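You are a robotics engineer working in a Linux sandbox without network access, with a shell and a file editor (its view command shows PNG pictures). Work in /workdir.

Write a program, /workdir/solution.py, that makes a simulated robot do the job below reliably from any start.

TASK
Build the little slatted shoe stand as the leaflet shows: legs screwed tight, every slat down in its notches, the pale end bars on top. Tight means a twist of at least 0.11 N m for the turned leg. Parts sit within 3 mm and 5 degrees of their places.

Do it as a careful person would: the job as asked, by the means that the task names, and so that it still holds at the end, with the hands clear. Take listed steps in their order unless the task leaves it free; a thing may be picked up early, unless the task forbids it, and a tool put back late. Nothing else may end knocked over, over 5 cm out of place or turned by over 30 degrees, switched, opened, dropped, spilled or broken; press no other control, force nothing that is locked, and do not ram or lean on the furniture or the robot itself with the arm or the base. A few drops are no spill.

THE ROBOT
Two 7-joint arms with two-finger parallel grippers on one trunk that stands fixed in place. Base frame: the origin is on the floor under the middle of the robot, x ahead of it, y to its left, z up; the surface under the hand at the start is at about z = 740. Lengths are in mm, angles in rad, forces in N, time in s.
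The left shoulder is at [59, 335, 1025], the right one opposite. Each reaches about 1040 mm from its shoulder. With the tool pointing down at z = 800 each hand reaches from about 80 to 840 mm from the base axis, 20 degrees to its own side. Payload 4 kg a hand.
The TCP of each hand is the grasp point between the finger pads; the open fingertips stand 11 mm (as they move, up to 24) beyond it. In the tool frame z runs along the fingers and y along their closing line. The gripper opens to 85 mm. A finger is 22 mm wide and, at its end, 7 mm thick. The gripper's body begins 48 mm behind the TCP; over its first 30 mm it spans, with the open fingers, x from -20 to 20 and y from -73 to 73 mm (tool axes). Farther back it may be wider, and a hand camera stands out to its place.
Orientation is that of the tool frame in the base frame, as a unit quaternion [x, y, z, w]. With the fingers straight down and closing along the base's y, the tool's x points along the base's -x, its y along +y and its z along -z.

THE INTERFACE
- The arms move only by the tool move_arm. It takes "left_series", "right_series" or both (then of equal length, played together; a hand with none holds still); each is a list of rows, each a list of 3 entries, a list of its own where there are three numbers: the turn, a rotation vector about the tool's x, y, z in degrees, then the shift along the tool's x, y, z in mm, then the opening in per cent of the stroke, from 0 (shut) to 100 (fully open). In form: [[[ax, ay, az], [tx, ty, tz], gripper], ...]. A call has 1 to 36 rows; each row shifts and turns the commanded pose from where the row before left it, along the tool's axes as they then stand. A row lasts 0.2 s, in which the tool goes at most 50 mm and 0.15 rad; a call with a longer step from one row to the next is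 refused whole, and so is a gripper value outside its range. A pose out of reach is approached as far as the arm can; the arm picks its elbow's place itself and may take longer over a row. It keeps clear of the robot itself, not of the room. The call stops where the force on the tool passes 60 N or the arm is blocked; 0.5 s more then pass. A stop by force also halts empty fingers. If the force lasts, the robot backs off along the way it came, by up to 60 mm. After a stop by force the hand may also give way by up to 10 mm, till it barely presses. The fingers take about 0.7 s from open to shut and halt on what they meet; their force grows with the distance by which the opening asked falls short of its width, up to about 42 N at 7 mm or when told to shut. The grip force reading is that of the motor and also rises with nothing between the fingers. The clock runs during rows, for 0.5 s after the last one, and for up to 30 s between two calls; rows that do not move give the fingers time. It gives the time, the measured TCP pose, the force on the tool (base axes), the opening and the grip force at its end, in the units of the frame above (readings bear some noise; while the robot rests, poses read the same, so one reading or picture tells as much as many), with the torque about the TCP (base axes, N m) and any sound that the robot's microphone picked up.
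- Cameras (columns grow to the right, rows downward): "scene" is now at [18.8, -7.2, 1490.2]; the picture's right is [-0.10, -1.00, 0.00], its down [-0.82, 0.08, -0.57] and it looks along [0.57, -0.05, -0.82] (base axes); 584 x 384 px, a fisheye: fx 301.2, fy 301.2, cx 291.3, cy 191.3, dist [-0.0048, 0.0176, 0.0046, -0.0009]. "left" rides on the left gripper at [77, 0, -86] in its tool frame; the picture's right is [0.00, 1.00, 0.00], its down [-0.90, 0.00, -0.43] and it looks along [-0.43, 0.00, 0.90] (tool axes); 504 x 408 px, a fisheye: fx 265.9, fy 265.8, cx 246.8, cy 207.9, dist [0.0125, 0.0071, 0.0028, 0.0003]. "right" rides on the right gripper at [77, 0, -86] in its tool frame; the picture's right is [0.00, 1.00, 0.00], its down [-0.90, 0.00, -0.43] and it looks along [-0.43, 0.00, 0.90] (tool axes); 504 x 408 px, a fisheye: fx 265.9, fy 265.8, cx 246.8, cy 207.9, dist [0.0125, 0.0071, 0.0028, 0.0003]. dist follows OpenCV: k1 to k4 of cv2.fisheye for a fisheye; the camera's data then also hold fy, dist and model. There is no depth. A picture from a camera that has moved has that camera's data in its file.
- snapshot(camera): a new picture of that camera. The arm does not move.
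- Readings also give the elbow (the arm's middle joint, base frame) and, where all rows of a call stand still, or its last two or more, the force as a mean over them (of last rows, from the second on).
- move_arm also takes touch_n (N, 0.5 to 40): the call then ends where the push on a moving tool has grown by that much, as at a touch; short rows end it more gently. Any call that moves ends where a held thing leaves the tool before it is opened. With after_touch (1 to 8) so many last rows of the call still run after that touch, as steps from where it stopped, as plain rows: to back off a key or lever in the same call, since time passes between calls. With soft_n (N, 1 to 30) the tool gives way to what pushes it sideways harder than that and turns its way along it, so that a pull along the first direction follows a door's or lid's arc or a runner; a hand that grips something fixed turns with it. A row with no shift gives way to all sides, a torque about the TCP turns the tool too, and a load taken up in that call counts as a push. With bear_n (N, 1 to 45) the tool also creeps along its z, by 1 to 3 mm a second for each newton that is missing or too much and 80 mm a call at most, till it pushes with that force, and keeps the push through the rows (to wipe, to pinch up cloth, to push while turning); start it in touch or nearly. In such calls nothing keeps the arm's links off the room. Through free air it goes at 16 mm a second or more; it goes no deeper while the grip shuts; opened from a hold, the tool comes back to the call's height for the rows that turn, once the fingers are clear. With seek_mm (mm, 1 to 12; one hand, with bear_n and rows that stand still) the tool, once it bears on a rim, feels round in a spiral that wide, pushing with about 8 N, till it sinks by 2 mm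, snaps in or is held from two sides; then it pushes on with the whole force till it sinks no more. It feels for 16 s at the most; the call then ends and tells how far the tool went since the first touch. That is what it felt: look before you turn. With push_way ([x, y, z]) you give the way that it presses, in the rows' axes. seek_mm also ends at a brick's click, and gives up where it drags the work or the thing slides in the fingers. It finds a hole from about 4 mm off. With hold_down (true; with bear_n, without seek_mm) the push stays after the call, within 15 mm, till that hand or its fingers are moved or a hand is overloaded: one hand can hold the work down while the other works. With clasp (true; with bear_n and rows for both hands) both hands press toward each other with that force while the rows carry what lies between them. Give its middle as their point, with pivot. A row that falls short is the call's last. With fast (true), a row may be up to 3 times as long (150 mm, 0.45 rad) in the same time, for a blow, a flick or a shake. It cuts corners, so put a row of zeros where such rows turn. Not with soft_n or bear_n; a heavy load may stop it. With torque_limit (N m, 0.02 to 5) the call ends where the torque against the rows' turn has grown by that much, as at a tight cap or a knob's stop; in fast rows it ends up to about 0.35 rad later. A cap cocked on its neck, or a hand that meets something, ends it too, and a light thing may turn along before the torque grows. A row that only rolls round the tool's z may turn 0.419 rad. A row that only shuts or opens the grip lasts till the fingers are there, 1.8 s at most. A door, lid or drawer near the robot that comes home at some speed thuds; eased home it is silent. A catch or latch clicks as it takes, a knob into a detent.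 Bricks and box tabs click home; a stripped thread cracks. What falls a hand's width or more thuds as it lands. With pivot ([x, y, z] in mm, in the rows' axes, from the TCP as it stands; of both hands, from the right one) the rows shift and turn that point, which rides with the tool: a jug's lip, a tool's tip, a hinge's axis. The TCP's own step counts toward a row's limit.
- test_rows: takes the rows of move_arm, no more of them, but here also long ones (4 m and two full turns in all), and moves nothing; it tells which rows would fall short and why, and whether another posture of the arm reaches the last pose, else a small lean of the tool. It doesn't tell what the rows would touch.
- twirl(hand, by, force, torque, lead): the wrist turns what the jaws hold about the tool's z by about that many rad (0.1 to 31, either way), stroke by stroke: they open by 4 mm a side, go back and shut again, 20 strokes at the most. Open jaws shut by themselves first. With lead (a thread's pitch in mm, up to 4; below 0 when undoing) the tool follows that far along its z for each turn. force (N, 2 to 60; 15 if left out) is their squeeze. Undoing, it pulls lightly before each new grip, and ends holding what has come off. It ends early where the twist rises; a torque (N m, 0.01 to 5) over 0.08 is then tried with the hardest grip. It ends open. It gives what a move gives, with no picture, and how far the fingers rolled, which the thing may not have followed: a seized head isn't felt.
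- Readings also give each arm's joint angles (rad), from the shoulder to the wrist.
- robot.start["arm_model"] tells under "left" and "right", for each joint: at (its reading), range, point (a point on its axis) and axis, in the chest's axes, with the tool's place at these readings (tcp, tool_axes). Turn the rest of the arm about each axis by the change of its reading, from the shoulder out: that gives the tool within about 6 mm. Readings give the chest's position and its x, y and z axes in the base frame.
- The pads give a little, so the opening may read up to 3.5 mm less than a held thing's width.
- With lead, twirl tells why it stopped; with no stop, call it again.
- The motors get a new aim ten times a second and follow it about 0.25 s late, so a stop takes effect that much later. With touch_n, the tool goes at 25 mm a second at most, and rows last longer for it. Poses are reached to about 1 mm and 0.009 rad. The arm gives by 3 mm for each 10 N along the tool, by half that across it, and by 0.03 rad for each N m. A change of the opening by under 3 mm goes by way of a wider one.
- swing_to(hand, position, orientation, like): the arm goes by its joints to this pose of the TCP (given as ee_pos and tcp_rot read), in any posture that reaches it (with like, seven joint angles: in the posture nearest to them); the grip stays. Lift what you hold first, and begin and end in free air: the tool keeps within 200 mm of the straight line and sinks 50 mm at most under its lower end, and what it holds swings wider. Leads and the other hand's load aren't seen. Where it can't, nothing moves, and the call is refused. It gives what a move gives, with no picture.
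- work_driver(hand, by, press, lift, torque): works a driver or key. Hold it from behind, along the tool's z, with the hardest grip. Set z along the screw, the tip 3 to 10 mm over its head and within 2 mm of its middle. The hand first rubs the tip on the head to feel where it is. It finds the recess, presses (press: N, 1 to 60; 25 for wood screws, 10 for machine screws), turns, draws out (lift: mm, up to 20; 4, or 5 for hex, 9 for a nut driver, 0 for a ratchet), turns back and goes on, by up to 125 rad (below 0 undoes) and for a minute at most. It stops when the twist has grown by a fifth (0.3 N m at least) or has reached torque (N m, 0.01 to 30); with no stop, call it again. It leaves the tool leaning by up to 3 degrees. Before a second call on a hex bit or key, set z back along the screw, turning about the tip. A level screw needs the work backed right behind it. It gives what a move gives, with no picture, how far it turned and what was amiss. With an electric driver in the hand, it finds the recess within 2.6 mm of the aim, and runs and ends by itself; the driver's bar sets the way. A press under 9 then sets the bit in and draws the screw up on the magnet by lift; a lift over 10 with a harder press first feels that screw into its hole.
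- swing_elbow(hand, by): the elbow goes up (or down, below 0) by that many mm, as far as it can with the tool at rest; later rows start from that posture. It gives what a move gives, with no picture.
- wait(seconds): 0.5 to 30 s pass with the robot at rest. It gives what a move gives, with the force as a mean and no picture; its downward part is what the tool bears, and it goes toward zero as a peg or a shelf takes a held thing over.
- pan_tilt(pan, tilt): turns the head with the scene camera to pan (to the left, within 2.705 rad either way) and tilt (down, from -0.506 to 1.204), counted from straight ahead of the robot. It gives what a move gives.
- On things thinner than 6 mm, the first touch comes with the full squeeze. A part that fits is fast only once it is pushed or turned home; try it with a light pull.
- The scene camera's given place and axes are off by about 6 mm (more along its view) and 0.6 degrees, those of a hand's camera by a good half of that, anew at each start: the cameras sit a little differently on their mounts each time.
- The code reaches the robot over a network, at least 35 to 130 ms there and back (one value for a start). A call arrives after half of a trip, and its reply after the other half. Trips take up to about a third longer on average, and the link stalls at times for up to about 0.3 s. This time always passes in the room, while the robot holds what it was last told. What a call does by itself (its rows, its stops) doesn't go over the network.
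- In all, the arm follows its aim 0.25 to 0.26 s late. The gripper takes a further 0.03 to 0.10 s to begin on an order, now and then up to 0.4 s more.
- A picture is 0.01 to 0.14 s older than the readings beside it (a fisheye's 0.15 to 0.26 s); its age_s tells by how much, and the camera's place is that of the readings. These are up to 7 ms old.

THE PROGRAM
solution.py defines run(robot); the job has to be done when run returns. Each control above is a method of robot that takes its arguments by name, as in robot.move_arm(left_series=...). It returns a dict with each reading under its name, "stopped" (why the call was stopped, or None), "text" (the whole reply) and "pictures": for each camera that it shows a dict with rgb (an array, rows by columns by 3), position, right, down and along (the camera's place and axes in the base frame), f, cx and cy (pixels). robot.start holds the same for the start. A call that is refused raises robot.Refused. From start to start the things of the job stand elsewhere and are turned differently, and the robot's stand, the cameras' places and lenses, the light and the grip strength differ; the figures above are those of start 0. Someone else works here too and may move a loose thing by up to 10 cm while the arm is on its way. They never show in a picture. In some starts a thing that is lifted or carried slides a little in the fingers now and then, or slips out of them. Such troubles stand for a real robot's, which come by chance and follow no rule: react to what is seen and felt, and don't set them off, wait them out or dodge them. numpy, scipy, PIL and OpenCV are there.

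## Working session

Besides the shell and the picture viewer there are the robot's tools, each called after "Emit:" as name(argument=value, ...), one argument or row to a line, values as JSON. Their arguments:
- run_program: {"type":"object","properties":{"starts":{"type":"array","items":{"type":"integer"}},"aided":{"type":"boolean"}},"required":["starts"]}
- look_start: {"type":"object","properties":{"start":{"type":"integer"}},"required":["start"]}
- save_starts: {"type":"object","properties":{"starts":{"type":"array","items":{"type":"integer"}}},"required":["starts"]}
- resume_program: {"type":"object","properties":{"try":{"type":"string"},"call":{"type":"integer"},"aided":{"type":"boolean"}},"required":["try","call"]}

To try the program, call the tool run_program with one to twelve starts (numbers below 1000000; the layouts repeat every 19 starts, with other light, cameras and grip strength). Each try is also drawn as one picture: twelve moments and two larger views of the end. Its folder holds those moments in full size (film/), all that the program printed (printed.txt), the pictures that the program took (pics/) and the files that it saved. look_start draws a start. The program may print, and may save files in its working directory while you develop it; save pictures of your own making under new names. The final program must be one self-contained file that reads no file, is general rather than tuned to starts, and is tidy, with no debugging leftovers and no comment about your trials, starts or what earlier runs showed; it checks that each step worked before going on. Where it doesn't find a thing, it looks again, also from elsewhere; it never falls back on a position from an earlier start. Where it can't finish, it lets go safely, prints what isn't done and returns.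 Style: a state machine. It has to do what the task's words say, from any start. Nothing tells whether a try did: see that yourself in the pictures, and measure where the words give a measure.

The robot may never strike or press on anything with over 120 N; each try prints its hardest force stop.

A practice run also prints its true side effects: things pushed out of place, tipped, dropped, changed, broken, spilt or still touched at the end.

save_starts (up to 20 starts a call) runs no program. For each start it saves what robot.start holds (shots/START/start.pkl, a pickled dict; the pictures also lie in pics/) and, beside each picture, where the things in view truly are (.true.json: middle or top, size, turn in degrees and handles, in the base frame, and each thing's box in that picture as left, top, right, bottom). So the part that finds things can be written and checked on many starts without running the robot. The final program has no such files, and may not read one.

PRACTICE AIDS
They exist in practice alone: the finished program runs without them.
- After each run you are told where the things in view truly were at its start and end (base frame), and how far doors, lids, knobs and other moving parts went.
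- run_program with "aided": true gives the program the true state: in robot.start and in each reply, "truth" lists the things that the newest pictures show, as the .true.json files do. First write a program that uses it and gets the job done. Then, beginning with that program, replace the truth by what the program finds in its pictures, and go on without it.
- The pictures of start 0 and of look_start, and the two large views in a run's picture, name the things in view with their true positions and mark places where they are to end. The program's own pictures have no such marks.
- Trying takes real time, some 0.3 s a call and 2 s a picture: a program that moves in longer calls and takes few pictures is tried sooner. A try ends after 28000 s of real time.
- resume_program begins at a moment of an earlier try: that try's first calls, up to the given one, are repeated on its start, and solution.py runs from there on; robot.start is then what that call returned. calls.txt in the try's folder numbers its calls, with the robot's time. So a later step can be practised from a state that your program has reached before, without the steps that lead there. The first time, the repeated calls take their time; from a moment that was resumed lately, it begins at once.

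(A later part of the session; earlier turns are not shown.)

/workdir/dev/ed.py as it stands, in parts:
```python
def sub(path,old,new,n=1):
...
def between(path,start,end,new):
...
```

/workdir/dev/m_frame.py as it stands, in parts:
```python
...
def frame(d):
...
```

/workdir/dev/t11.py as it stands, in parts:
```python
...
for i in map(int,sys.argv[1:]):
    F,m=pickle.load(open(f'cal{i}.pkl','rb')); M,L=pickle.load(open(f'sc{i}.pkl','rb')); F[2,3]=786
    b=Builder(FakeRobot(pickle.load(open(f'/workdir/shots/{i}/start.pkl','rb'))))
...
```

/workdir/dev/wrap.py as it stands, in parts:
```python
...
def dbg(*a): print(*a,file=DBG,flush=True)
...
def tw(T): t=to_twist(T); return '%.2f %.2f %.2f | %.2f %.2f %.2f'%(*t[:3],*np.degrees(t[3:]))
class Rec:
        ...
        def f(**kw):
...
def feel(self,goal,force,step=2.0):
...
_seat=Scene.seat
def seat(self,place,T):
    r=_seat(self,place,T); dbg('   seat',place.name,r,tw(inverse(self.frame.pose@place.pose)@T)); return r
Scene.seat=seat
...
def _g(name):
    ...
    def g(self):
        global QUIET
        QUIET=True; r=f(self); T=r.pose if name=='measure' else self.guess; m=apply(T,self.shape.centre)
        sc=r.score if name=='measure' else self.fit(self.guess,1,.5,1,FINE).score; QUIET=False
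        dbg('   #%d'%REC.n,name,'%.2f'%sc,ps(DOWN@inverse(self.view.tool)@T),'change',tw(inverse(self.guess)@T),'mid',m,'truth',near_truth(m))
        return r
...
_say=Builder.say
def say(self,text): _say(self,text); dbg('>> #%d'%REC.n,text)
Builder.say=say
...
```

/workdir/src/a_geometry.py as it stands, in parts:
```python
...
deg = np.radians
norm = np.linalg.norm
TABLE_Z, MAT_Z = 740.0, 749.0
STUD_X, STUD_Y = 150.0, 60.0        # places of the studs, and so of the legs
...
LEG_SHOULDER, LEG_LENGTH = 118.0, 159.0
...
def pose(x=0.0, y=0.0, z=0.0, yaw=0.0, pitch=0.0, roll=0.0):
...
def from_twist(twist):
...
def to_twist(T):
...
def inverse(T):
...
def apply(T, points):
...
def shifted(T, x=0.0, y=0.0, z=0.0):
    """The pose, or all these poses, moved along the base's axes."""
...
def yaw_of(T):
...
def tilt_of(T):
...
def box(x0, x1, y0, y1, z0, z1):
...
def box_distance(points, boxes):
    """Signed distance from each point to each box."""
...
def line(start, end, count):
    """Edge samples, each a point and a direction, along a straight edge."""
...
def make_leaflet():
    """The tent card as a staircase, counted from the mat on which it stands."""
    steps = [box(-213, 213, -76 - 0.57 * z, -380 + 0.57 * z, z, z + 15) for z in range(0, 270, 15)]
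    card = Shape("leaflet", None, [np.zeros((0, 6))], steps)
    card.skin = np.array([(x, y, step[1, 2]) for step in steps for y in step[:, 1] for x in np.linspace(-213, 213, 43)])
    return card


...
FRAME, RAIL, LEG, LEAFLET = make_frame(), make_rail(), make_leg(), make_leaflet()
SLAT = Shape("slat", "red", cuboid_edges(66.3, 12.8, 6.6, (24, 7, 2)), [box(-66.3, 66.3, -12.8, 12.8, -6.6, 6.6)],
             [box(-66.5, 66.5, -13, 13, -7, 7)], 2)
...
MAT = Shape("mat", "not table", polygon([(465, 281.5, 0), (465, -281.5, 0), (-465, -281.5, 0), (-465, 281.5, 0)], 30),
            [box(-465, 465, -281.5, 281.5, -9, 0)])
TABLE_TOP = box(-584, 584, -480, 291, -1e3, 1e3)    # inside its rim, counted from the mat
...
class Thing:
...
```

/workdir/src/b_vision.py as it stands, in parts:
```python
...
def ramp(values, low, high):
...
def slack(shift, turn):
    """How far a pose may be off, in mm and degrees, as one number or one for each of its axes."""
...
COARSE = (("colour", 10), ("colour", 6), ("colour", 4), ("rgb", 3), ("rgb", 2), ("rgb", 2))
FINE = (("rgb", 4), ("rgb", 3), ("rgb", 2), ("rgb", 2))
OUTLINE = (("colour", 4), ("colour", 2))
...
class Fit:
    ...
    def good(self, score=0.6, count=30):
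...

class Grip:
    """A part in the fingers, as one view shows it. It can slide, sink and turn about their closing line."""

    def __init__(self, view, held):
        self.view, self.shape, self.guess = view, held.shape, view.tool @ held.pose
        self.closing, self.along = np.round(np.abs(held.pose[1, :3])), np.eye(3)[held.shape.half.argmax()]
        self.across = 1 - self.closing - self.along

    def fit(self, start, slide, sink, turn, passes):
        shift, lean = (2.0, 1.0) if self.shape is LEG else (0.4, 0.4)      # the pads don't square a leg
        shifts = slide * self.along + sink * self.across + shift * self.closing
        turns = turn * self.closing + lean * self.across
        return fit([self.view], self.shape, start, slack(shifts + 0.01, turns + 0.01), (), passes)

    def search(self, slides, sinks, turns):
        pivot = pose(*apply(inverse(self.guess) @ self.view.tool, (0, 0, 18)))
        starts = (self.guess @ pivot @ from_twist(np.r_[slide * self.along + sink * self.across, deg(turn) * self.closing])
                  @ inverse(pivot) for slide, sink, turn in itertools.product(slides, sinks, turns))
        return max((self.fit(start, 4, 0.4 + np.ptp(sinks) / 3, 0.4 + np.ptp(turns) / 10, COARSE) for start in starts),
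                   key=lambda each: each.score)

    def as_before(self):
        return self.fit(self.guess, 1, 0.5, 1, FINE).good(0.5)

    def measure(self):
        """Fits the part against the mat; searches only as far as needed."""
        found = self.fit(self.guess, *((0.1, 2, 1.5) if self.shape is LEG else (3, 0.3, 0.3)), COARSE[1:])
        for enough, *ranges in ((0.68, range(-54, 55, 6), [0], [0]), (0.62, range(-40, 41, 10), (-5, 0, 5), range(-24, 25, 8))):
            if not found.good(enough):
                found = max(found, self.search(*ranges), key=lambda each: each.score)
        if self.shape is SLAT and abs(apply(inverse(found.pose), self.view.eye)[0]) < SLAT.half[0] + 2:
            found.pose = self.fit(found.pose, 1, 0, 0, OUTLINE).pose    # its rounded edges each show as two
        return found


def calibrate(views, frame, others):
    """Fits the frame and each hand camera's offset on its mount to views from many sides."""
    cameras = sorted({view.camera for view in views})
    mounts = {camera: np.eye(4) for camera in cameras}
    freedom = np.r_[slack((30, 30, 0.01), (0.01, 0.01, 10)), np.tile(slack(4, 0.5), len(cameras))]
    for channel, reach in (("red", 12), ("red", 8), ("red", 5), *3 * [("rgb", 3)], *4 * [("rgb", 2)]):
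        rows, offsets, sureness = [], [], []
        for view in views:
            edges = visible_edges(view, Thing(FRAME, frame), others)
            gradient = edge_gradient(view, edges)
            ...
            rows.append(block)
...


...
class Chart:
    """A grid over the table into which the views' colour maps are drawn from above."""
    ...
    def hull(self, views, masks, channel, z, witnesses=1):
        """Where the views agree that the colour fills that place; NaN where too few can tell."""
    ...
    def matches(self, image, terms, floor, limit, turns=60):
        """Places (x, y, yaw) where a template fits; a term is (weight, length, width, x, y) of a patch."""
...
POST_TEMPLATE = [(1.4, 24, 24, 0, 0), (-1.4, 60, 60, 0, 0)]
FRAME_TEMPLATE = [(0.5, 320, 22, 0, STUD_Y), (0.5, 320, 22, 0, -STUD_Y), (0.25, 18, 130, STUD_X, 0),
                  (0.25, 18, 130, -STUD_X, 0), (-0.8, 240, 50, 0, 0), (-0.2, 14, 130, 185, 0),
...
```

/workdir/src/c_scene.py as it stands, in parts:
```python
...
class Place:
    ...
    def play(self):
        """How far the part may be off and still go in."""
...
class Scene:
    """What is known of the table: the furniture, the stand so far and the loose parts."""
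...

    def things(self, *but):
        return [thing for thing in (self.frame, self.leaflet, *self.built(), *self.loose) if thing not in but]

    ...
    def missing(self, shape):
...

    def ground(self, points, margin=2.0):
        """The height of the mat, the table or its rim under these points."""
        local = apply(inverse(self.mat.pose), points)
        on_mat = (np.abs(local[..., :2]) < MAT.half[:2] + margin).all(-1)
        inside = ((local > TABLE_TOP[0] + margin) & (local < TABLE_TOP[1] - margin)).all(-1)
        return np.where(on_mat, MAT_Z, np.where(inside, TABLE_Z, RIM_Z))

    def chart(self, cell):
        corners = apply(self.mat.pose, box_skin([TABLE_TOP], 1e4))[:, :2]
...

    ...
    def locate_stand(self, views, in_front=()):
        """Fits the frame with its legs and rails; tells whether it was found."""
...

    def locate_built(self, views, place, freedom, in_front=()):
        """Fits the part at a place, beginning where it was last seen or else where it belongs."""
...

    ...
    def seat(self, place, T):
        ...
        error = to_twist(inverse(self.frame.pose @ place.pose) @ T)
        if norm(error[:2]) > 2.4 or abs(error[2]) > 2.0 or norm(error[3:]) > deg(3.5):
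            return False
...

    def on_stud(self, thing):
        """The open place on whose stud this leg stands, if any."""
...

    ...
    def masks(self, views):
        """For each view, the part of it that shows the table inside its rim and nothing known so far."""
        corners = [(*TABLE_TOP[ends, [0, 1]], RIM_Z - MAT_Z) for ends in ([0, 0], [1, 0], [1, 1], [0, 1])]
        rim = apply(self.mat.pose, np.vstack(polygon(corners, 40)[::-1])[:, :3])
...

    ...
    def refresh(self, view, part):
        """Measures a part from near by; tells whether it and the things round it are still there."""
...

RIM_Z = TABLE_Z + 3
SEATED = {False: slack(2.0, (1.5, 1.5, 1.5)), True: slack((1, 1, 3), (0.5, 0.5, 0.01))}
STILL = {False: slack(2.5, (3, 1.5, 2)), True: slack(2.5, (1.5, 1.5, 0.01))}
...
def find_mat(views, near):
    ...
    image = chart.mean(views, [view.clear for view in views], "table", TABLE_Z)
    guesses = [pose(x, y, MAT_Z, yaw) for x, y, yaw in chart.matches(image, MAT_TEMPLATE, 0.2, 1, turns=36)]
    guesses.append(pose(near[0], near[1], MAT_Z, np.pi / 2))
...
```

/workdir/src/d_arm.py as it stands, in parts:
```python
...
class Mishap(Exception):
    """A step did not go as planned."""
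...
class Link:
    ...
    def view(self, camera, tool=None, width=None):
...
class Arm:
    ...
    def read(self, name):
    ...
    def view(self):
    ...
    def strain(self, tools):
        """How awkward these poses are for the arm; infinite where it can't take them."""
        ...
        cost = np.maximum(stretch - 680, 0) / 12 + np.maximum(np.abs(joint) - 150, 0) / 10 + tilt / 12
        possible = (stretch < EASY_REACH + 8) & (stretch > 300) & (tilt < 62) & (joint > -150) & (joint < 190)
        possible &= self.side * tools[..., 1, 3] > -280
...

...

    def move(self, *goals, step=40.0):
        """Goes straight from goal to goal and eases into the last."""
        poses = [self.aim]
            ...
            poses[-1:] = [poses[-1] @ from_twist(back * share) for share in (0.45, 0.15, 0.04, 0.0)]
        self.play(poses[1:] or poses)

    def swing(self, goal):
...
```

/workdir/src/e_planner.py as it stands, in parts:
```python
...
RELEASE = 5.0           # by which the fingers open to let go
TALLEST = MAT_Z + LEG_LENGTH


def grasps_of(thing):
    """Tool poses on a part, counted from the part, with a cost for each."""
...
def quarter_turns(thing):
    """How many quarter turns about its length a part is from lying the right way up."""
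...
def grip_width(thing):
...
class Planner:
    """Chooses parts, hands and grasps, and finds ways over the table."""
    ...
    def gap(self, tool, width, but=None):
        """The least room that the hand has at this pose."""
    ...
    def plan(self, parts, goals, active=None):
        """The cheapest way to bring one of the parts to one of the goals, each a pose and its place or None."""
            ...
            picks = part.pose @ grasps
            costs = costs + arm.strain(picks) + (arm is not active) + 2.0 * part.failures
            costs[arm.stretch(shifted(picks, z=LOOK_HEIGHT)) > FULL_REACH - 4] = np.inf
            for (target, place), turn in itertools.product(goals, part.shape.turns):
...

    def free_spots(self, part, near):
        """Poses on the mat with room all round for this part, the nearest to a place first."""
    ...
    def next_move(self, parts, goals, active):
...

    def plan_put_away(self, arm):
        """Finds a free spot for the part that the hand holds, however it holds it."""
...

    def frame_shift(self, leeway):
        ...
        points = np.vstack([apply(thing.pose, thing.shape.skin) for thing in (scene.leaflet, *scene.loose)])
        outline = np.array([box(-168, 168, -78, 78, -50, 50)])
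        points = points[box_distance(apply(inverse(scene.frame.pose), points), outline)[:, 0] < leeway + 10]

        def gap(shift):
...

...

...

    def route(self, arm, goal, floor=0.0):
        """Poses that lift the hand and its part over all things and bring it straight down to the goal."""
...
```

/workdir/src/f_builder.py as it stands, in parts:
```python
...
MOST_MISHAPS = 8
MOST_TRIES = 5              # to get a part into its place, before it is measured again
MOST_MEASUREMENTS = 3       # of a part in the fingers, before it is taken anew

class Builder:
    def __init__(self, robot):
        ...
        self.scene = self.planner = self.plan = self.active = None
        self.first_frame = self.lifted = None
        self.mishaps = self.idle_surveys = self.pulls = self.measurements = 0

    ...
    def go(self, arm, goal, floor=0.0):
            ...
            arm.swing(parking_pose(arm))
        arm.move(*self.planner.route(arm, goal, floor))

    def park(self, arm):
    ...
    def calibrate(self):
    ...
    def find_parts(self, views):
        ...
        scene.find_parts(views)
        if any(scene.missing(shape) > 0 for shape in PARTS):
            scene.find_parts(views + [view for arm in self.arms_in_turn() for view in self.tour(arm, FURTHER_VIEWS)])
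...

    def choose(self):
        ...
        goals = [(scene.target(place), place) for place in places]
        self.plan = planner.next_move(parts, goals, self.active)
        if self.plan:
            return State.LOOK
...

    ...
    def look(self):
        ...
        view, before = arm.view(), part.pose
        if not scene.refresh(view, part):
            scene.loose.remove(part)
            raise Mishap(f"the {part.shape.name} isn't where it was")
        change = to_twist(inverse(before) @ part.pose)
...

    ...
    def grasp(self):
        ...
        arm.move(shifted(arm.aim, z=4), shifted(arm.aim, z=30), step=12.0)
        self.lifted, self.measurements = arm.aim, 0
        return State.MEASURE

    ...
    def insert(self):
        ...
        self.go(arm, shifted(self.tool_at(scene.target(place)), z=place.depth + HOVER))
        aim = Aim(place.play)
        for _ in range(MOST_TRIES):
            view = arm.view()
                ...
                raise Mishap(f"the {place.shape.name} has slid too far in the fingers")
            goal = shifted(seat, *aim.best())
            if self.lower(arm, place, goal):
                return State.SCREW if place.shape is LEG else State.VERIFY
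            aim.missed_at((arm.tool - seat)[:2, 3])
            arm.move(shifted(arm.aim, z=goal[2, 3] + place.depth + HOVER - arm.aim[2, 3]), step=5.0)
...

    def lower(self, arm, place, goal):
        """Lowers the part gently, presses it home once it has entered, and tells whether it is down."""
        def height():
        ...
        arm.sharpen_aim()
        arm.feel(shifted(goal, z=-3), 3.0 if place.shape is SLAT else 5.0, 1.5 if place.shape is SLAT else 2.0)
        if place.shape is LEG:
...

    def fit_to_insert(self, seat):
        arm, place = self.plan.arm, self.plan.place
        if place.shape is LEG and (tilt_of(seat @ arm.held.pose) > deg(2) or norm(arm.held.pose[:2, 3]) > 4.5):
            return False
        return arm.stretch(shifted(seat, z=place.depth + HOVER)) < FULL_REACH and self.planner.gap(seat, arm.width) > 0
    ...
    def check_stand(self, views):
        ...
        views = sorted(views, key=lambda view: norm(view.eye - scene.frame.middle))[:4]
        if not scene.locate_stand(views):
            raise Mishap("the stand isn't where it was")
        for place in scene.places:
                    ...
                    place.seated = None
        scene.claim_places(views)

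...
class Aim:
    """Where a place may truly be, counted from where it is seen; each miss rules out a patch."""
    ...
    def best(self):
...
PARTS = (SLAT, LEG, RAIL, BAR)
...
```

```bash
cd /workdir/dev; python - <<'E'
from ed import *
between('b','class Grip:','def calibrate(views','''class Grip:
    """A part in the fingers, as one view shows it. It can slide, sink and turn about their closing line."""

    def __init__(self, view, held):
        self.view, self.shape, self.guess = view, held.shape, view.tool @ held.pose
        self.closing, self.along = np.round(np.abs(held.pose[1, :3])), np.eye(3)[held.shape.half.argmax()]
        self.across = 1 - self.closing - self.along
        self.pads = apply(inverse(held.pose), (0, 0, 18))

    def fit(self, start, slide, sink, turn, passes):
        shift, lean = 0.4, 0.4
        if self.shape is LEG:       # the pads don't square it, and its foot is far from them
            shift, lean, sink, turn = 2.0, 1.0, max(sink, 3.0), max(turn, 2.0)
        shifts = slide * self.along + sink * self.across + shift * self.closing
        turns = turn * self.closing + lean * self.across
        return fit([self.view], self.shape, start, slack(shifts + 0.01, turns + 0.01), (), passes)

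    def merit(self, found):
        """The score, less a little for the way that the part would have had to slide."""
        way = norm(apply(found.pose, self.pads) - apply(self.guess, self.pads))
        return found.score - 0.04 * ramp(way, 1.5, 3.0) - 0.002 * way

    def search(self, slides, sinks, turns):
        fits = []
        for slide, sink, turn in itertools.product(slides, sinks, turns):
            change = from_twist(np.r_[slide * self.along + sink * self.across, deg(turn) * self.closing])
            start = self.guess @ pose(*self.pads) @ change @ pose(*-self.pads)
            fits.append(self.fit(start, 4, 0.4 + np.ptp(sinks) / 3, 0.4 + np.ptp(turns) / 5, COARSE))
        return max(fits, key=self.merit)

    def as_before(self):
        found = self.fit(self.guess, 2, 0.5, 1.2, FINE)
        return found.good(0.5) and np.abs(to_twist(inverse(self.guess) @ found.pose) / slack(1.2, 1.3)).max() < 1

    def measure(self):
        """Fits the part against the mat; searches only as far as needed."""
        leg = self.shape is LEG
        found = self.fit(self.guess, 0.1 if leg else 3, 0.3, 0.3, COARSE[1:])
        for enough, *ranges in (LEG_SLIPS if leg else STICK_SLIPS):
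            if not found.good(enough):
                found = max(found, self.search(*ranges), key=self.merit)
        if self.shape is SLAT and abs(apply(inverse(found.pose), self.view.eye)[0]) < SLAT.half[0] + 2:
            found.pose = self.fit(found.pose, 1, 0, 0, OUTLINE).pose    # its rounded edges each show as two
        return found


# Ever wider searches in the fingers: the score that makes one needless, then the slides, sinks and turns to try.
STICK_SLIPS = [(0.75, [0], (-3, 0, 3), (-3, 0, 3)), (0.72, range(-54, 55, 6), [0], [0]),
               (0.65, range(-40, 41, 10), (-5, 0, 5), range(-24, 25, 8))]
LEG_SLIPS = [(0.92, range(-15, 1, 3), [0], (-4, 0, 4)), (0.7, range(-24, 9, 4), (-6, 0, 6), range(-24, 25, 6))]


''')
between('c','    def ground(self','    def chart(self','''    def ground(self, points, margin=2.0):
        """The height of the mat or the table under these points; before the table's edge it is lower."""
        local = apply(inverse(self.mat.pose), points)
        on_mat = (np.abs(local[..., :2]) < MAT.half[:2] + margin).all(-1)
        return np.where(on_mat, MAT_Z, np.where(local[..., 1] < TABLE_TOP[1, 1] + RIM + margin, TABLE_Z, TABLE_Z - 20))

''')
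sub('c','RIM_Z - MAT_Z','TABLE_Z - MAT_Z')
sub('c','RIM_Z = TABLE_Z + 3\n','')
sub('a','''counted from the mat


@dataclass''','''counted from the mat
RIM = 12.0


@dataclass''')
sub('c','if norm(error[:2]) > 2.4 or abs(error[2]) > 2.0 or norm(error[3:]) > deg(3.5):','if norm(error[:2]) > 2.4 or abs(error[2]) > 3.0 or norm(error[3:]) > deg(4):')
sub('c','''    def things(self, *but):''','''    def finished(self):
        """The table as it will be in the end."""
        scene = Scene(self.frame.pose, self.mat.pose)
        for place in scene.places:
            place.seated = place.pose
        return scene

    def things(self, *but):''')
sub('c','''    def ground(self''','''    def all_found(self):
        return all(self.missing(shape) <= 0 for shape in PARTS)

    def ground(self''')
sub('c','''    def locate_built(self''','''    def search_stand(self, views):
        """Looks for the stand farther from where it was; tells whether it was found."""
        before = self.frame.pose
        chart = Chart(before[:2, 3] - 330, before[:2, 3] + 330, 3.0)
        image = chart.hull(views, [view.clear for view in views], "red", before[2, 3])
        for x, y, yaw in chart.matches(image, STAND_TEMPLATE, 0.4, 4):
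            self.frame.pose = pose(x, y, before[2, 3], yaw + np.pi * (np.cos(yaw - yaw_of(before)) < 0))
            if self.locate_stand(views):
                return True
        self.frame.pose = before
        return False

    def locate_built(self''')
between('b','FRAME_TEMPLATE =','MAT_TEMPLATE','''BEAMS = [term for s in (-1, 1) for term in ((0.5, 320, 22, 0, s * STUD_Y), (0.25, 18, 130, s * STUD_X, 0),
                                            (-0.2, 14, 130, s * 185, 0))]
FRAME_TEMPLATE = BEAMS + [(-0.8, 240, 50, 0, 0)]
STAND_TEMPLATE = BEAMS + [(-0.5, 320, 14, 0, s * 92) for s in (-1, 1)]
''')
sub('d','(stretch > 300)','(stretch > 265)')
sub('d','def move(self, *goals, step=40.0):\n        """Goes straight from goal to goal and eases into the last."""','def move(self, *goals, step=40.0, wary=False):\n        """Goes straight from goal to goal and eases into the last; if wary, it is slow and stops at a touch."""')
sub('d','''        self.play(poses[1:] or poses)
''','''        if self.play(poses[1:] or poses, **({"touch_n": 8.0} if wary else {})):
            self.move(shifted(self.aim, z=40))
            raise Mishap(f"the {self.name} hand met something on its way")
''')
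sub('f','''        arm.move(*self.planner.route(arm, goal, floor))
''','''        arm.move(*self.planner.route(arm, goal, floor), wary=floor < TALLEST and not self.scene.all_found(arm.held))
''')
sub('c','''    def all_found(self):
        return all(self.missing(shape) <= 0 for shape in PARTS)
''','''    def all_found(self, held=None):
        return sum(self.missing(shape) for shape in PARTS) <= (held is not None)
''')
sub('f','if any(scene.missing(shape) > 0 for shape in PARTS):','if not scene.all_found():')
sub('f','''        if not scene.refresh(view, part):
            scene.loose.remove(part)
''','''        if not scene.refresh(view, part):
            part.failures += 1
''')
sub('f','''        self.lifted, self.measurements = arm.aim, 0
''','''        self.lifted, self.measurements, self.aim = arm.aim, 0, plan.place and Aim(plan.place.play)
''')
sub('f','self.first_frame = self.lifted = None','self.first_frame = self.lifted = self.aim = None')
sub('f','''        aim = Aim(place.play)
''','')
sub('f','*aim.best()','*self.aim.best()')
sub('f','            aim.missed_at','            self.aim.missed_at')
sub('f','MOST_TRIES = 5 ','MOST_TRIES = 4 ')
sub('f','MOST_MEASUREMENTS = 3 ','MOST_MEASUREMENTS = 4 ')
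between('f','        arm.feel(shifted(goal, z=-3), 3.0 if','    def fit_to_insert','''        arm.feel(shifted(goal, z=-5), 3.0 if place.shape is SLAT else 5.0, 1.5 if place.shape is SLAT else 2.0)
        if place.shape is LEG:
            return -2.0 < height() < place.depth - 4
        for force in (10.0,) if place.shape is SLAT else (10.0, 15.0):
            if 1.3 < height() < place.depth - 1.6:
                arm.feel(shifted(goal, z=-6), force, 1.5)
        return -2.5 < height() < 1.3

''')
sub('f','''        if place.shape is LEG and (tilt_of(seat @ arm.held.pose) > deg(2) or norm(arm.held.pose[:2, 3]) > 4.5):
''','''        foot = arm.held.pose[:3, 3]
        if place.shape is LEG and (tilt_of(seat @ arm.held.pose) > deg(2) or norm(foot[:2]) > 4.5 or foot[2] > 131):
''')
between('f','        if not scene.locate_stand(views):\n            raise Mishap("the stand','        scene.claim_places','''        if not (scene.locate_stand(views) or scene.search_stand(views)):
            raise Mishap("the stand isn't found")
        for place in scene.places:
            if place.seated is not None and not scene.still_seated(views, place):
                self.say(f"{place.name} is not in its place")
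                place.seated = None
''')
sub('c','''    def on_stud(self''','''    def still_seated(self, views, place):
        """Only a clear view of the place counts against the part."""
        found = self.locate_built(views, place, SEATED[place.shape is LEG])
        if found.good(0.75, 120) and place.shape is not LEG:
            return self.seat(place, found.pose)
        return found.count < 120 or found.score > 0.3

    def on_stud(self''')
# planner
sub('e','''            costs = costs + arm.strain(picks) + (arm is not active) + 2.0 * part.failures
''','''            variety = np.random.default_rng(part.failures).uniform(1, 3, len(costs))
            costs = costs + arm.strain(picks) + (arm is not active) + part.failures * variety
''')
sub('e','''    def plan_put_away(self''','''    def can_take(self, part):
        """Whether some hand has ample room to grasp the part."""
        grasps, costs = grasps_of(part)
        picks = part.pose @ grasps
        costs = costs + np.min([arm.strain(picks) for arm in self.arms], axis=0)
        return any(self.gap(picks[i], grip_width(part) + 30) > 4 for i in np.argsort(costs)[:25] if costs[i] < np.inf)

    def plan_clearing(self, parts, active):
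        """Moves away one of the parts that lie so near the stand that it would come to stand in the hand's way."""
        scene, ahead = self.scene, Planner(self.scene.finished(), self.arms)
        self.known = {}
        for part in parts:
            skin = apply(inverse(scene.frame.pose) @ part.pose, part.shape.skin)
            if box_distance(skin, FOOTPRINT).min() < 100 and not quarter_turns(part) and not ahead.can_take(part):
                spots = (spot for spot in self.free_spots(part, part.middle) if ahead.can_take(Thing(part.shape, spot)))
                found = self.plan([part], [(spot, None) for spot in itertools.islice(spots, 8)], active)
                if found:
                    return found
        return None

    def plan_put_away(self''')
sub('e','''        outline = np.array([box(-168, 168, -78, 78, -50, 50)])
''','')
sub('e','outline)','FOOTPRINT)',2)
sub('e','TALLEST = MAT_Z + LEG_LENGTH\n','TALLEST = MAT_Z + LEG_LENGTH\nFOOTPRINT = np.array([box(-168, 168, -78, 78, -50, 50)])    # of the frame\n')
sub('f','''        self.plan = planner.next_move(parts, goals, self.active)
''','''        later = [thing for thing in scene.loose if thing.shape is not shape] if shape in (LEG, RAIL) else []
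        self.plan = planner.plan_clearing(later, self.active) or planner.next_move(parts, goals, self.active)
''')
E
python - <<'E'
import re
s=open('/workdir/dev/wrap.py').read()
s=s.replace("def say(self,text): _say(self,text); dbg(","def say(self,text): (' is in' in text or 'loose' in text or 'anew' in text) or _say(self,text[:70]); dbg(")
s+='''
_ss=Scene.still_seated
def still_seated(self,views,place):
    global QUIET
    QUIET=True; f=self.locate_built(views, place, SEATED[place.shape is LEG]); r=_ss(self,views,place); QUIET=False
    if f.score<0.6 or not r: dbg('   still',place.name,r,'%.2f n%d'%(f.score,f.count))
    return r
Scene.still_seated=still_seated
'''
s=s.replace("r=_seat(self,place,T); dbg(","r=_seat(self,place,T); (QUIET and r) or dbg(")
s=s.replace("sc=r.score if name=='measure' else self.fit(self.guess,1,.5,1,FINE).score; QUIET=False","f_=r if name=='measure' else self.fit(self.guess,2,.5,1.2,FINE); sc=f_.score; QUIET=False").replace("'change',tw(inverse(self.guess)@T)","'change',tw(inverse(self.guess)@f_.pose)")
open('/workdir/dev/wrap.py','w').write(s)
E
sed -i 's/F\[2,3\]=786/F[2,3]=787/' t11.py; OMP_NUM_THREADS=1 timeout 550 python t11.py 0 8 15 | grep -v "slat [0-9].* 0.[0-9]s 0.[0-9]s" | cut -c1-150
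```

```text
start 0
  right @468,-437     from  622 -242 g 0.0 -0.0 20.5 | 180.0 -0.0 0.0 op 50 st 574 425 q7  -19    4 n10 zmax 841  1.3s 0.0s
  left  leg 4         from  694  297 g 0.0 0.0 122.0 | -150.0 -0.0 0.0 op 50 st 655 679 q7  -43  -58 n7 zmax 1050  0.2s 0.0s
  left  @492,-77      from  752  283 g -1.8 3.1 121.5 | 120.0 15.0 0.0 op 50 st 667 563 q7   52   43 n15 zmax 1090  0.3s 0.0s
  right leg 3         from  492  -77 g 0.0 0.0 122.0 | -150.0 -0.0 0.0 op 50 st 527 669 q7   79   65 n8 zmax 943  0.1s 0.0s
  left  leg 2         from  550  273 g 0.0 0.0 122.0 | -150.0 -0.0 0.0 op 50 st 519 572 q7  -47  -62 n7 zmax 1050  0.1s 0.0s
  left  @392,-78      from  568  388 g 0.0 0.0 122.0 | -150.0 -0.0 0.0 op 50 st 535 553 q7  -34  -31 n17 zmax 925  0.2s 0.0s
  right leg 1         from  392  -78 g 0.0 0.0 122.0 | -150.0 -0.0 0.0 op 50 st 449 560 q7   72   61 n8 zmax 943  0.1s 0.0s
  right rail 1        from  542 -369 g 0.0 -0.0 20.0 | 180.0 -0.0 0.0 op 52 st 488 630 q7   -6 -133 n14 zmax 999  0.2s 0.0s
  right rail 2        from  547 -517 g -26.2 0.0 21.5 | 0.0 -10.0 0.0 op 52 st 484 697 q7 -129 -121 n18 zmax 1001  0.1s 0.0s
  left  @466,403      from  479  465 g -12.0 -23.0 0.0 | 180.0 -0.0 -90.0 op 36 st 433 423 q7    7  -31 n8 zmax 806  0.3s 0.0s
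  right end bar 1     from  704 -310 g -0.0 0.0 20.5 | 0.0 -0.0 0.0 op 50 st 648 630 q7  -16  -27 n9 zmax 995  0.1s 0.0s
  right end bar 2     from  468 -437 g 8.2 0.0 22.8 | 0.0 20.0 0.0 op 50 st 314 682 q7    9  -57 n20 zmax 997  0.0s 0.0s
State.INSPECT
start 8
  shift [-36.  12.]
  right @440,112      from  671 -293 g 0.0 -0.0 20.5 | 180.0 -0.0 0.0 op 50 st 615 590 q7  -14   30 n16 zmax 913  0.7s 0.0s
  left  leg 4         from  635  147 g 0.0 0.0 122.0 | -150.0 -0.0 0.0 op 50 st 626 702 q7  -58  -61 n5 zmax 943  0.2s 0.0s
  left  @490,-98      from  513  316 g 0.0 0.0 122.0 | -150.0 -0.0 0.0 op 50 st 480 630 q7  -42  -55 n14 zmax 1050  0.3s 0.0s
  right leg 3         from  490  -98 g 0.0 0.0 122.0 | -150.0 -0.0 0.0 op 50 st 515 672 q7   81   68 n9 zmax 943  0.1s 0.0s
  left  leg 2         from  431  326 g 0.0 0.0 122.0 | -150.0 -0.0 0.0 op 50 st 403 597 q7  -41  -35 n10 zmax 1049  0.1s 0.0s
  left  @440,-98      from  540  392 g 0.0 0.0 122.0 | -150.0 -0.0 0.0 op 50 st 511 597 q7  -33  -29 n17 zmax 906  0.2s 0.0s
  right leg 1         from  440  -98 g 0.0 0.0 122.0 | -150.0 -0.0 0.0 op 50 st 475 561 q7   78   66 n7 zmax 943  0.1s 0.0s
  right rail 1        from  730 -427 g 0.0 -0.0 20.0 | 180.0 -0.0 0.0 op 52 st 679 622 q7   -0 -129 n15 zmax 999  0.2s 0.0s
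  right rail 2        from  550 -553 g -26.2 0.0 21.5 | 0.0 -10.0 0.0 op 52 st 496 696 q7 -142 -118 n18 zmax 1001  0.1s 0.0s
  left  end bar 2     from  440  112 g -0.0 0.0 20.5 | 0.0 -0.0 0.0 op 50 st 445 664 q7   50  -33 n14 zmax 995  0.1s 0.0s
  right end bar 1     from  671 -355 g 0.0 -0.0 20.5 | 180.0 -0.0 0.0 op 50 st 614 632 q7   -8  -23 n9 zmax 995  0.0s 0.0s
State.INSPECT
start 15
  right @414,-387     from  520 -192 g 0.0 -0.0 20.5 | 180.0 -0.0 0.0 op 50 st 484 362 q7  -28   -2 n9 zmax 841  0.9s 0.0s
  left  leg 4         from  446  237 g 0.0 0.0 122.0 | -150.0 -0.0 0.0 op 50 st 430 575 q7  -54  -56 n7 zmax 943  0.2s 0.0s
  left  @390,-57      from  626  346 g 0.0 0.0 122.0 | -150.0 -0.0 0.0 op 50 st 590 537 q7  -39  -29 n16 zmax 1090  0.3s 0.0s
  right leg 3         from  390  -57 g 0.0 0.0 122.0 | -150.0 -0.0 0.0 op 50 st 458 591 q7   70   57 n8 zmax 943  0.1s 0.0s
  left  leg 2         from  335  430 g 0.0 0.0 122.0 | -150.0 -0.0 0.0 op 50 st 333 469 q7  -21  -31 n10 zmax 943  0.2s 0.0s
  left  leg 1         from  579  443 g 0.0 0.0 122.0 | -150.0 -0.0 0.0 op 50 st 556 633 q7  -28  -28 n19 zmax 956  0.1s 0.0s
  right rail 1        from  440 -319 g 0.0 -0.0 20.0 | 180.0 -0.0 0.0 op 52 st 384 583 q7  -13 -143 n14 zmax 999  0.2s 0.0s
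  right rail 2        from  450 -473 g -22.0 0.0 20.0 | 0.0 -0.0 0.0 op 52 st 437 659 q7   32 -134 n17 zmax 1001  0.1s 0.0s
  right end bar 1     from  534 -243 g 0.0 -0.0 20.5 | 180.0 -0.0 0.0 op 50 st 485 558 q7  -20  -36 n9 zmax 995  0.1s 0.0s
  right end bar 2     from  414 -387 g 4.2 0.0 22.0 | 0.0 10.0 0.0 op 50 st 305 694 q7   -0  -63 n20 zmax 997  0.0s 0.0s
State.INSPECT
```

```bash
cd /workdir && wc -l src/*.py && cat dev/build.sh && cat dev/wrap.py && ls runs
```

```text
  319 src/a_geometry.py
  371 src/b_vision.py
  327 src/c_scene.py
  196 src/d_arm.py
  216 src/e_planner.py
  442 src/f_builder.py
 1871 total
#!/bin/bash
# build.sh [final | resume RUN CALL] [extra files]
cd /workdir
if [ "$1" = final ]; then cat src/*.py > solution.py; exit; fi
cat src/*.py dev/wrap.py > solution.py
if [ "$1" = resume ]; then python - "$2" "$3" >> solution.py <<'PY'
import sys,pickle,base64
d=open('/workdir/runs/%s/state_%04d.pkl'%(sys.argv[1],int(sys.argv[2])),'rb').read()
f=open('/workdir/runs/%s/log.pkl'%sys.argv[1],'rb'); last={}
for k in range(int(sys.argv[2])+1): last.update(pickle.load(f)[2])
last={k:v for k,v in last.items() if k not in('pictures','truth','text')}
print('import base64\nRESUME=pickle.loads(base64.b64decode(%r))\nRESUME_START=pickle.loads(base64.b64decode(%r))'%(base64.b64encode(d),base64.b64encode(pickle.dumps(last))))
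PY
shift 3; fi
for f in "$@"; do cat $f >> solution.py; done
python -c "import ast;ast.parse(open('/workdir/solution.py').read())"


# ===== development wrapper (not part of the final program) =====
import pickle, time, traceback
np.set_printoptions(precision=2,suppress=True,linewidth=200)
DBG=open('debug.txt','w')
def dbg(*a): print(*a,file=DBG,flush=True)
def ps(T): return '%.1f %.1f %.1f | %.1f %.1f %.1f'%(*T[:3,3],*Rotation.from_matrix(T[:3,:3]).as_euler('ZYX',degrees=True))
def tw(T): t=to_twist(T); return '%.2f %.2f %.2f | %.2f %.2f %.2f'%(*t[:3],*np.degrees(t[3:]))
class Rec:
    def __init__(s,robot):
        s.robot=robot; s.start=robot.start; s.Refused=robot.Refused; s.f=open('log.pkl','wb'); s.n=0; s.truth=None
        pickle.dump(('start',{},robot.start),s.f)
    def __getattr__(s,name):
        def f(**kw):
            r=getattr(s.robot,name)(**kw); s.n+=1; s.truth=r.get('truth',s.truth); pickle.dump((name,kw,r),s.f); s.f.flush()
            t=' / '.join(l for l in r['text'].split('\n') if not l.startswith(('left_','right_','chest','head','time')) and 'joints allow' not in l)
            if name!='snapshot' and t.strip() and 'as much as was asked' not in t: dbg('   #%d'%s.n,name,t[:400])
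            return r
        return f
def _state(name):
    f=getattr(Builder,name)
    def g(self):
        p=self.plan
        try: pickle.dump(dump(self),open('state_%04d.pkl'%REC.n,'wb')) if name=='choose' else None
        except Exception as e: dbg('dump failed',e)
        dbg('== #%d t=%.0f real=%.0f %s'%(REC.n,self.link.readings['time'],time.time()-T0,name), ('%s %s -> %s part %s grasp %s open %.0f'%(p.arm.name,p.part.shape.name,p.place.name if p.place else ps(p.target),ps(p.part.pose),ps(p.grasp@DOWN),p.opening)) if name=='look' else '')
        return f(self)
    setattr(Builder,name,g)
def dump(b):
    s=b.scene
    return dict(frame=s.frame.pose,mat=s.mat.pose,loose=[(t.shape.name,t.pose,t.failures) for t in s.loose],seated=[p.seated for p in s.places],mounts=b.link.mounts,first=b.first_frame,active=b.active and b.active.name,aims=[(a.aim,a.opening) for a in b.arms],pulls=b.pulls)
def load(b,d):
    b.scene=s=Scene(d['frame'],d['mat']); b.planner=Planner(s,b.arms); sh={x.name:x for x in PARTS}
    s.loose=[Thing(sh[n],p,f) for n,p,f in d['loose']]
    for p,x in zip(s.places,d['seated']): p.seated=x
    b.link.mounts=d['mounts']; b.first_frame=d['first']; b.pulls=d['pulls']
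    for a,(aim,o) in zip(b.arms,d['aims']):
        a.aim,a.opening=aim,o
        if a.name==d['active']: b.active=a
for _n in 'calibrate choose make_room look grasp measure insert screw verify set_down recover survey inspect'.split(): _state(_n)
_fit=fit
def fit(views,shape,guess,freedom,others=(),passes=COARSE,riders=()):
    f=_fit(views,shape,guess,freedom,others,passes,riders)
    if not QUIET and (len(views)==1 and freedom[0]!=0.1 or shape is FRAME and len(views)>1): dbg('   #%d fit %s %.2f n%d'%(REC.n,shape.name,f.score,f.count),ps(f.pose),' moved',tw(inverse(guess)@f.pose))
    return f
_feel=Arm.feel
def feel(self,goal,force,step=2.0):
    r=_feel(self,goal,force,step)
    dbg('   #%d feel'%REC.n,r,'tool-goal',(self.tool-goal)[:3,3],'rot',np.degrees(to_twist(inverse(goal)@self.tool)[3:]),'F',self.read('ft_force'),'T',self.read('torque'),'z %.1f'%self.tool[2,3],'stretch %.0f'%self.stretch(self.tool),'q7 %.0f/%.0f'%(np.degrees(self.read('joint angles')[6]),np.degrees(self.roll_joint(self.tool))))
    return r
Arm.feel=feel
_seat=Scene.seat
def seat(self,place,T):
    r=_seat(self,place,T); (QUIET and r) or dbg('   seat',place.name,r,tw(inverse(self.frame.pose@place.pose)@T)); return r
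Scene.seat=seat
def near_truth(p):
    t=min(REC.truth or [],key=lambda t:norm(np.array(t['centre'])-p),default=None)
    return t and (t['centre'],t['yaw'],t['foot_top_z'])
def _g(name):
    f=getattr(Grip,name)
    def g(self):
        global QUIET
        QUIET=True; r=f(self); T=r.pose if name=='measure' else self.guess; m=apply(T,self.shape.centre)
        f_=r if name=='measure' else self.fit(self.guess,2,.5,1.2,FINE); sc=f_.score; QUIET=False
        dbg('   #%d'%REC.n,name,'%.2f'%sc,ps(DOWN@inverse(self.view.tool)@T),'change',tw(inverse(self.guess)@f_.pose),'mid',m,'truth',near_truth(m))
        return r
    setattr(Grip,name,g)
_g('measure'); _g('as_before'); QUIET=False
_say=Builder.say
def say(self,text): (' is in' in text or 'loose' in text or 'anew' in text) or _say(self,text[:70]); dbg('>> #%d'%REC.n,text)
Builder.say=say
def run(robot):
    global REC,T0
    REC=Rec(robot); T0=time.time()
    if RESUME:
        st=dict(RESUME_START); st.update(robot.start); REC.start=st
    b=Builder(REC)
    if RESUME:
        load(b,RESUME); b.calibrate=lambda: State.CHOOSE
    try: b.run()
    except Exception: dbg(traceback.format_exc()); raise
    finally: dbg('end real=%.0f cpu=%.0f'%(time.time()-T0,time.process_time()))
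RESUME=None

_ss=Scene.still_seated
def still_seated(self,views,place):
    global QUIET
    QUIET=True; f=self.locate_built(views, place, SEATED[place.shape is LEG]); r=_ss(self,views,place); QUIET=False
    if f.score<0.6 or not r: dbg('   still',place.name,r,'%.2f n%d'%(f.score,f.count))
    return r
Scene.still_seated=still_seated
002_start0
003_start0
004_start0
005_start0
006_start0
006_start11
006_start14
006_start15
006_start5
006_start8
007_start3
008_start3
009_start1
009_start3
009_start6
009_start9
010_start1
010_start3
010_start6
010_start9
011_start15
```

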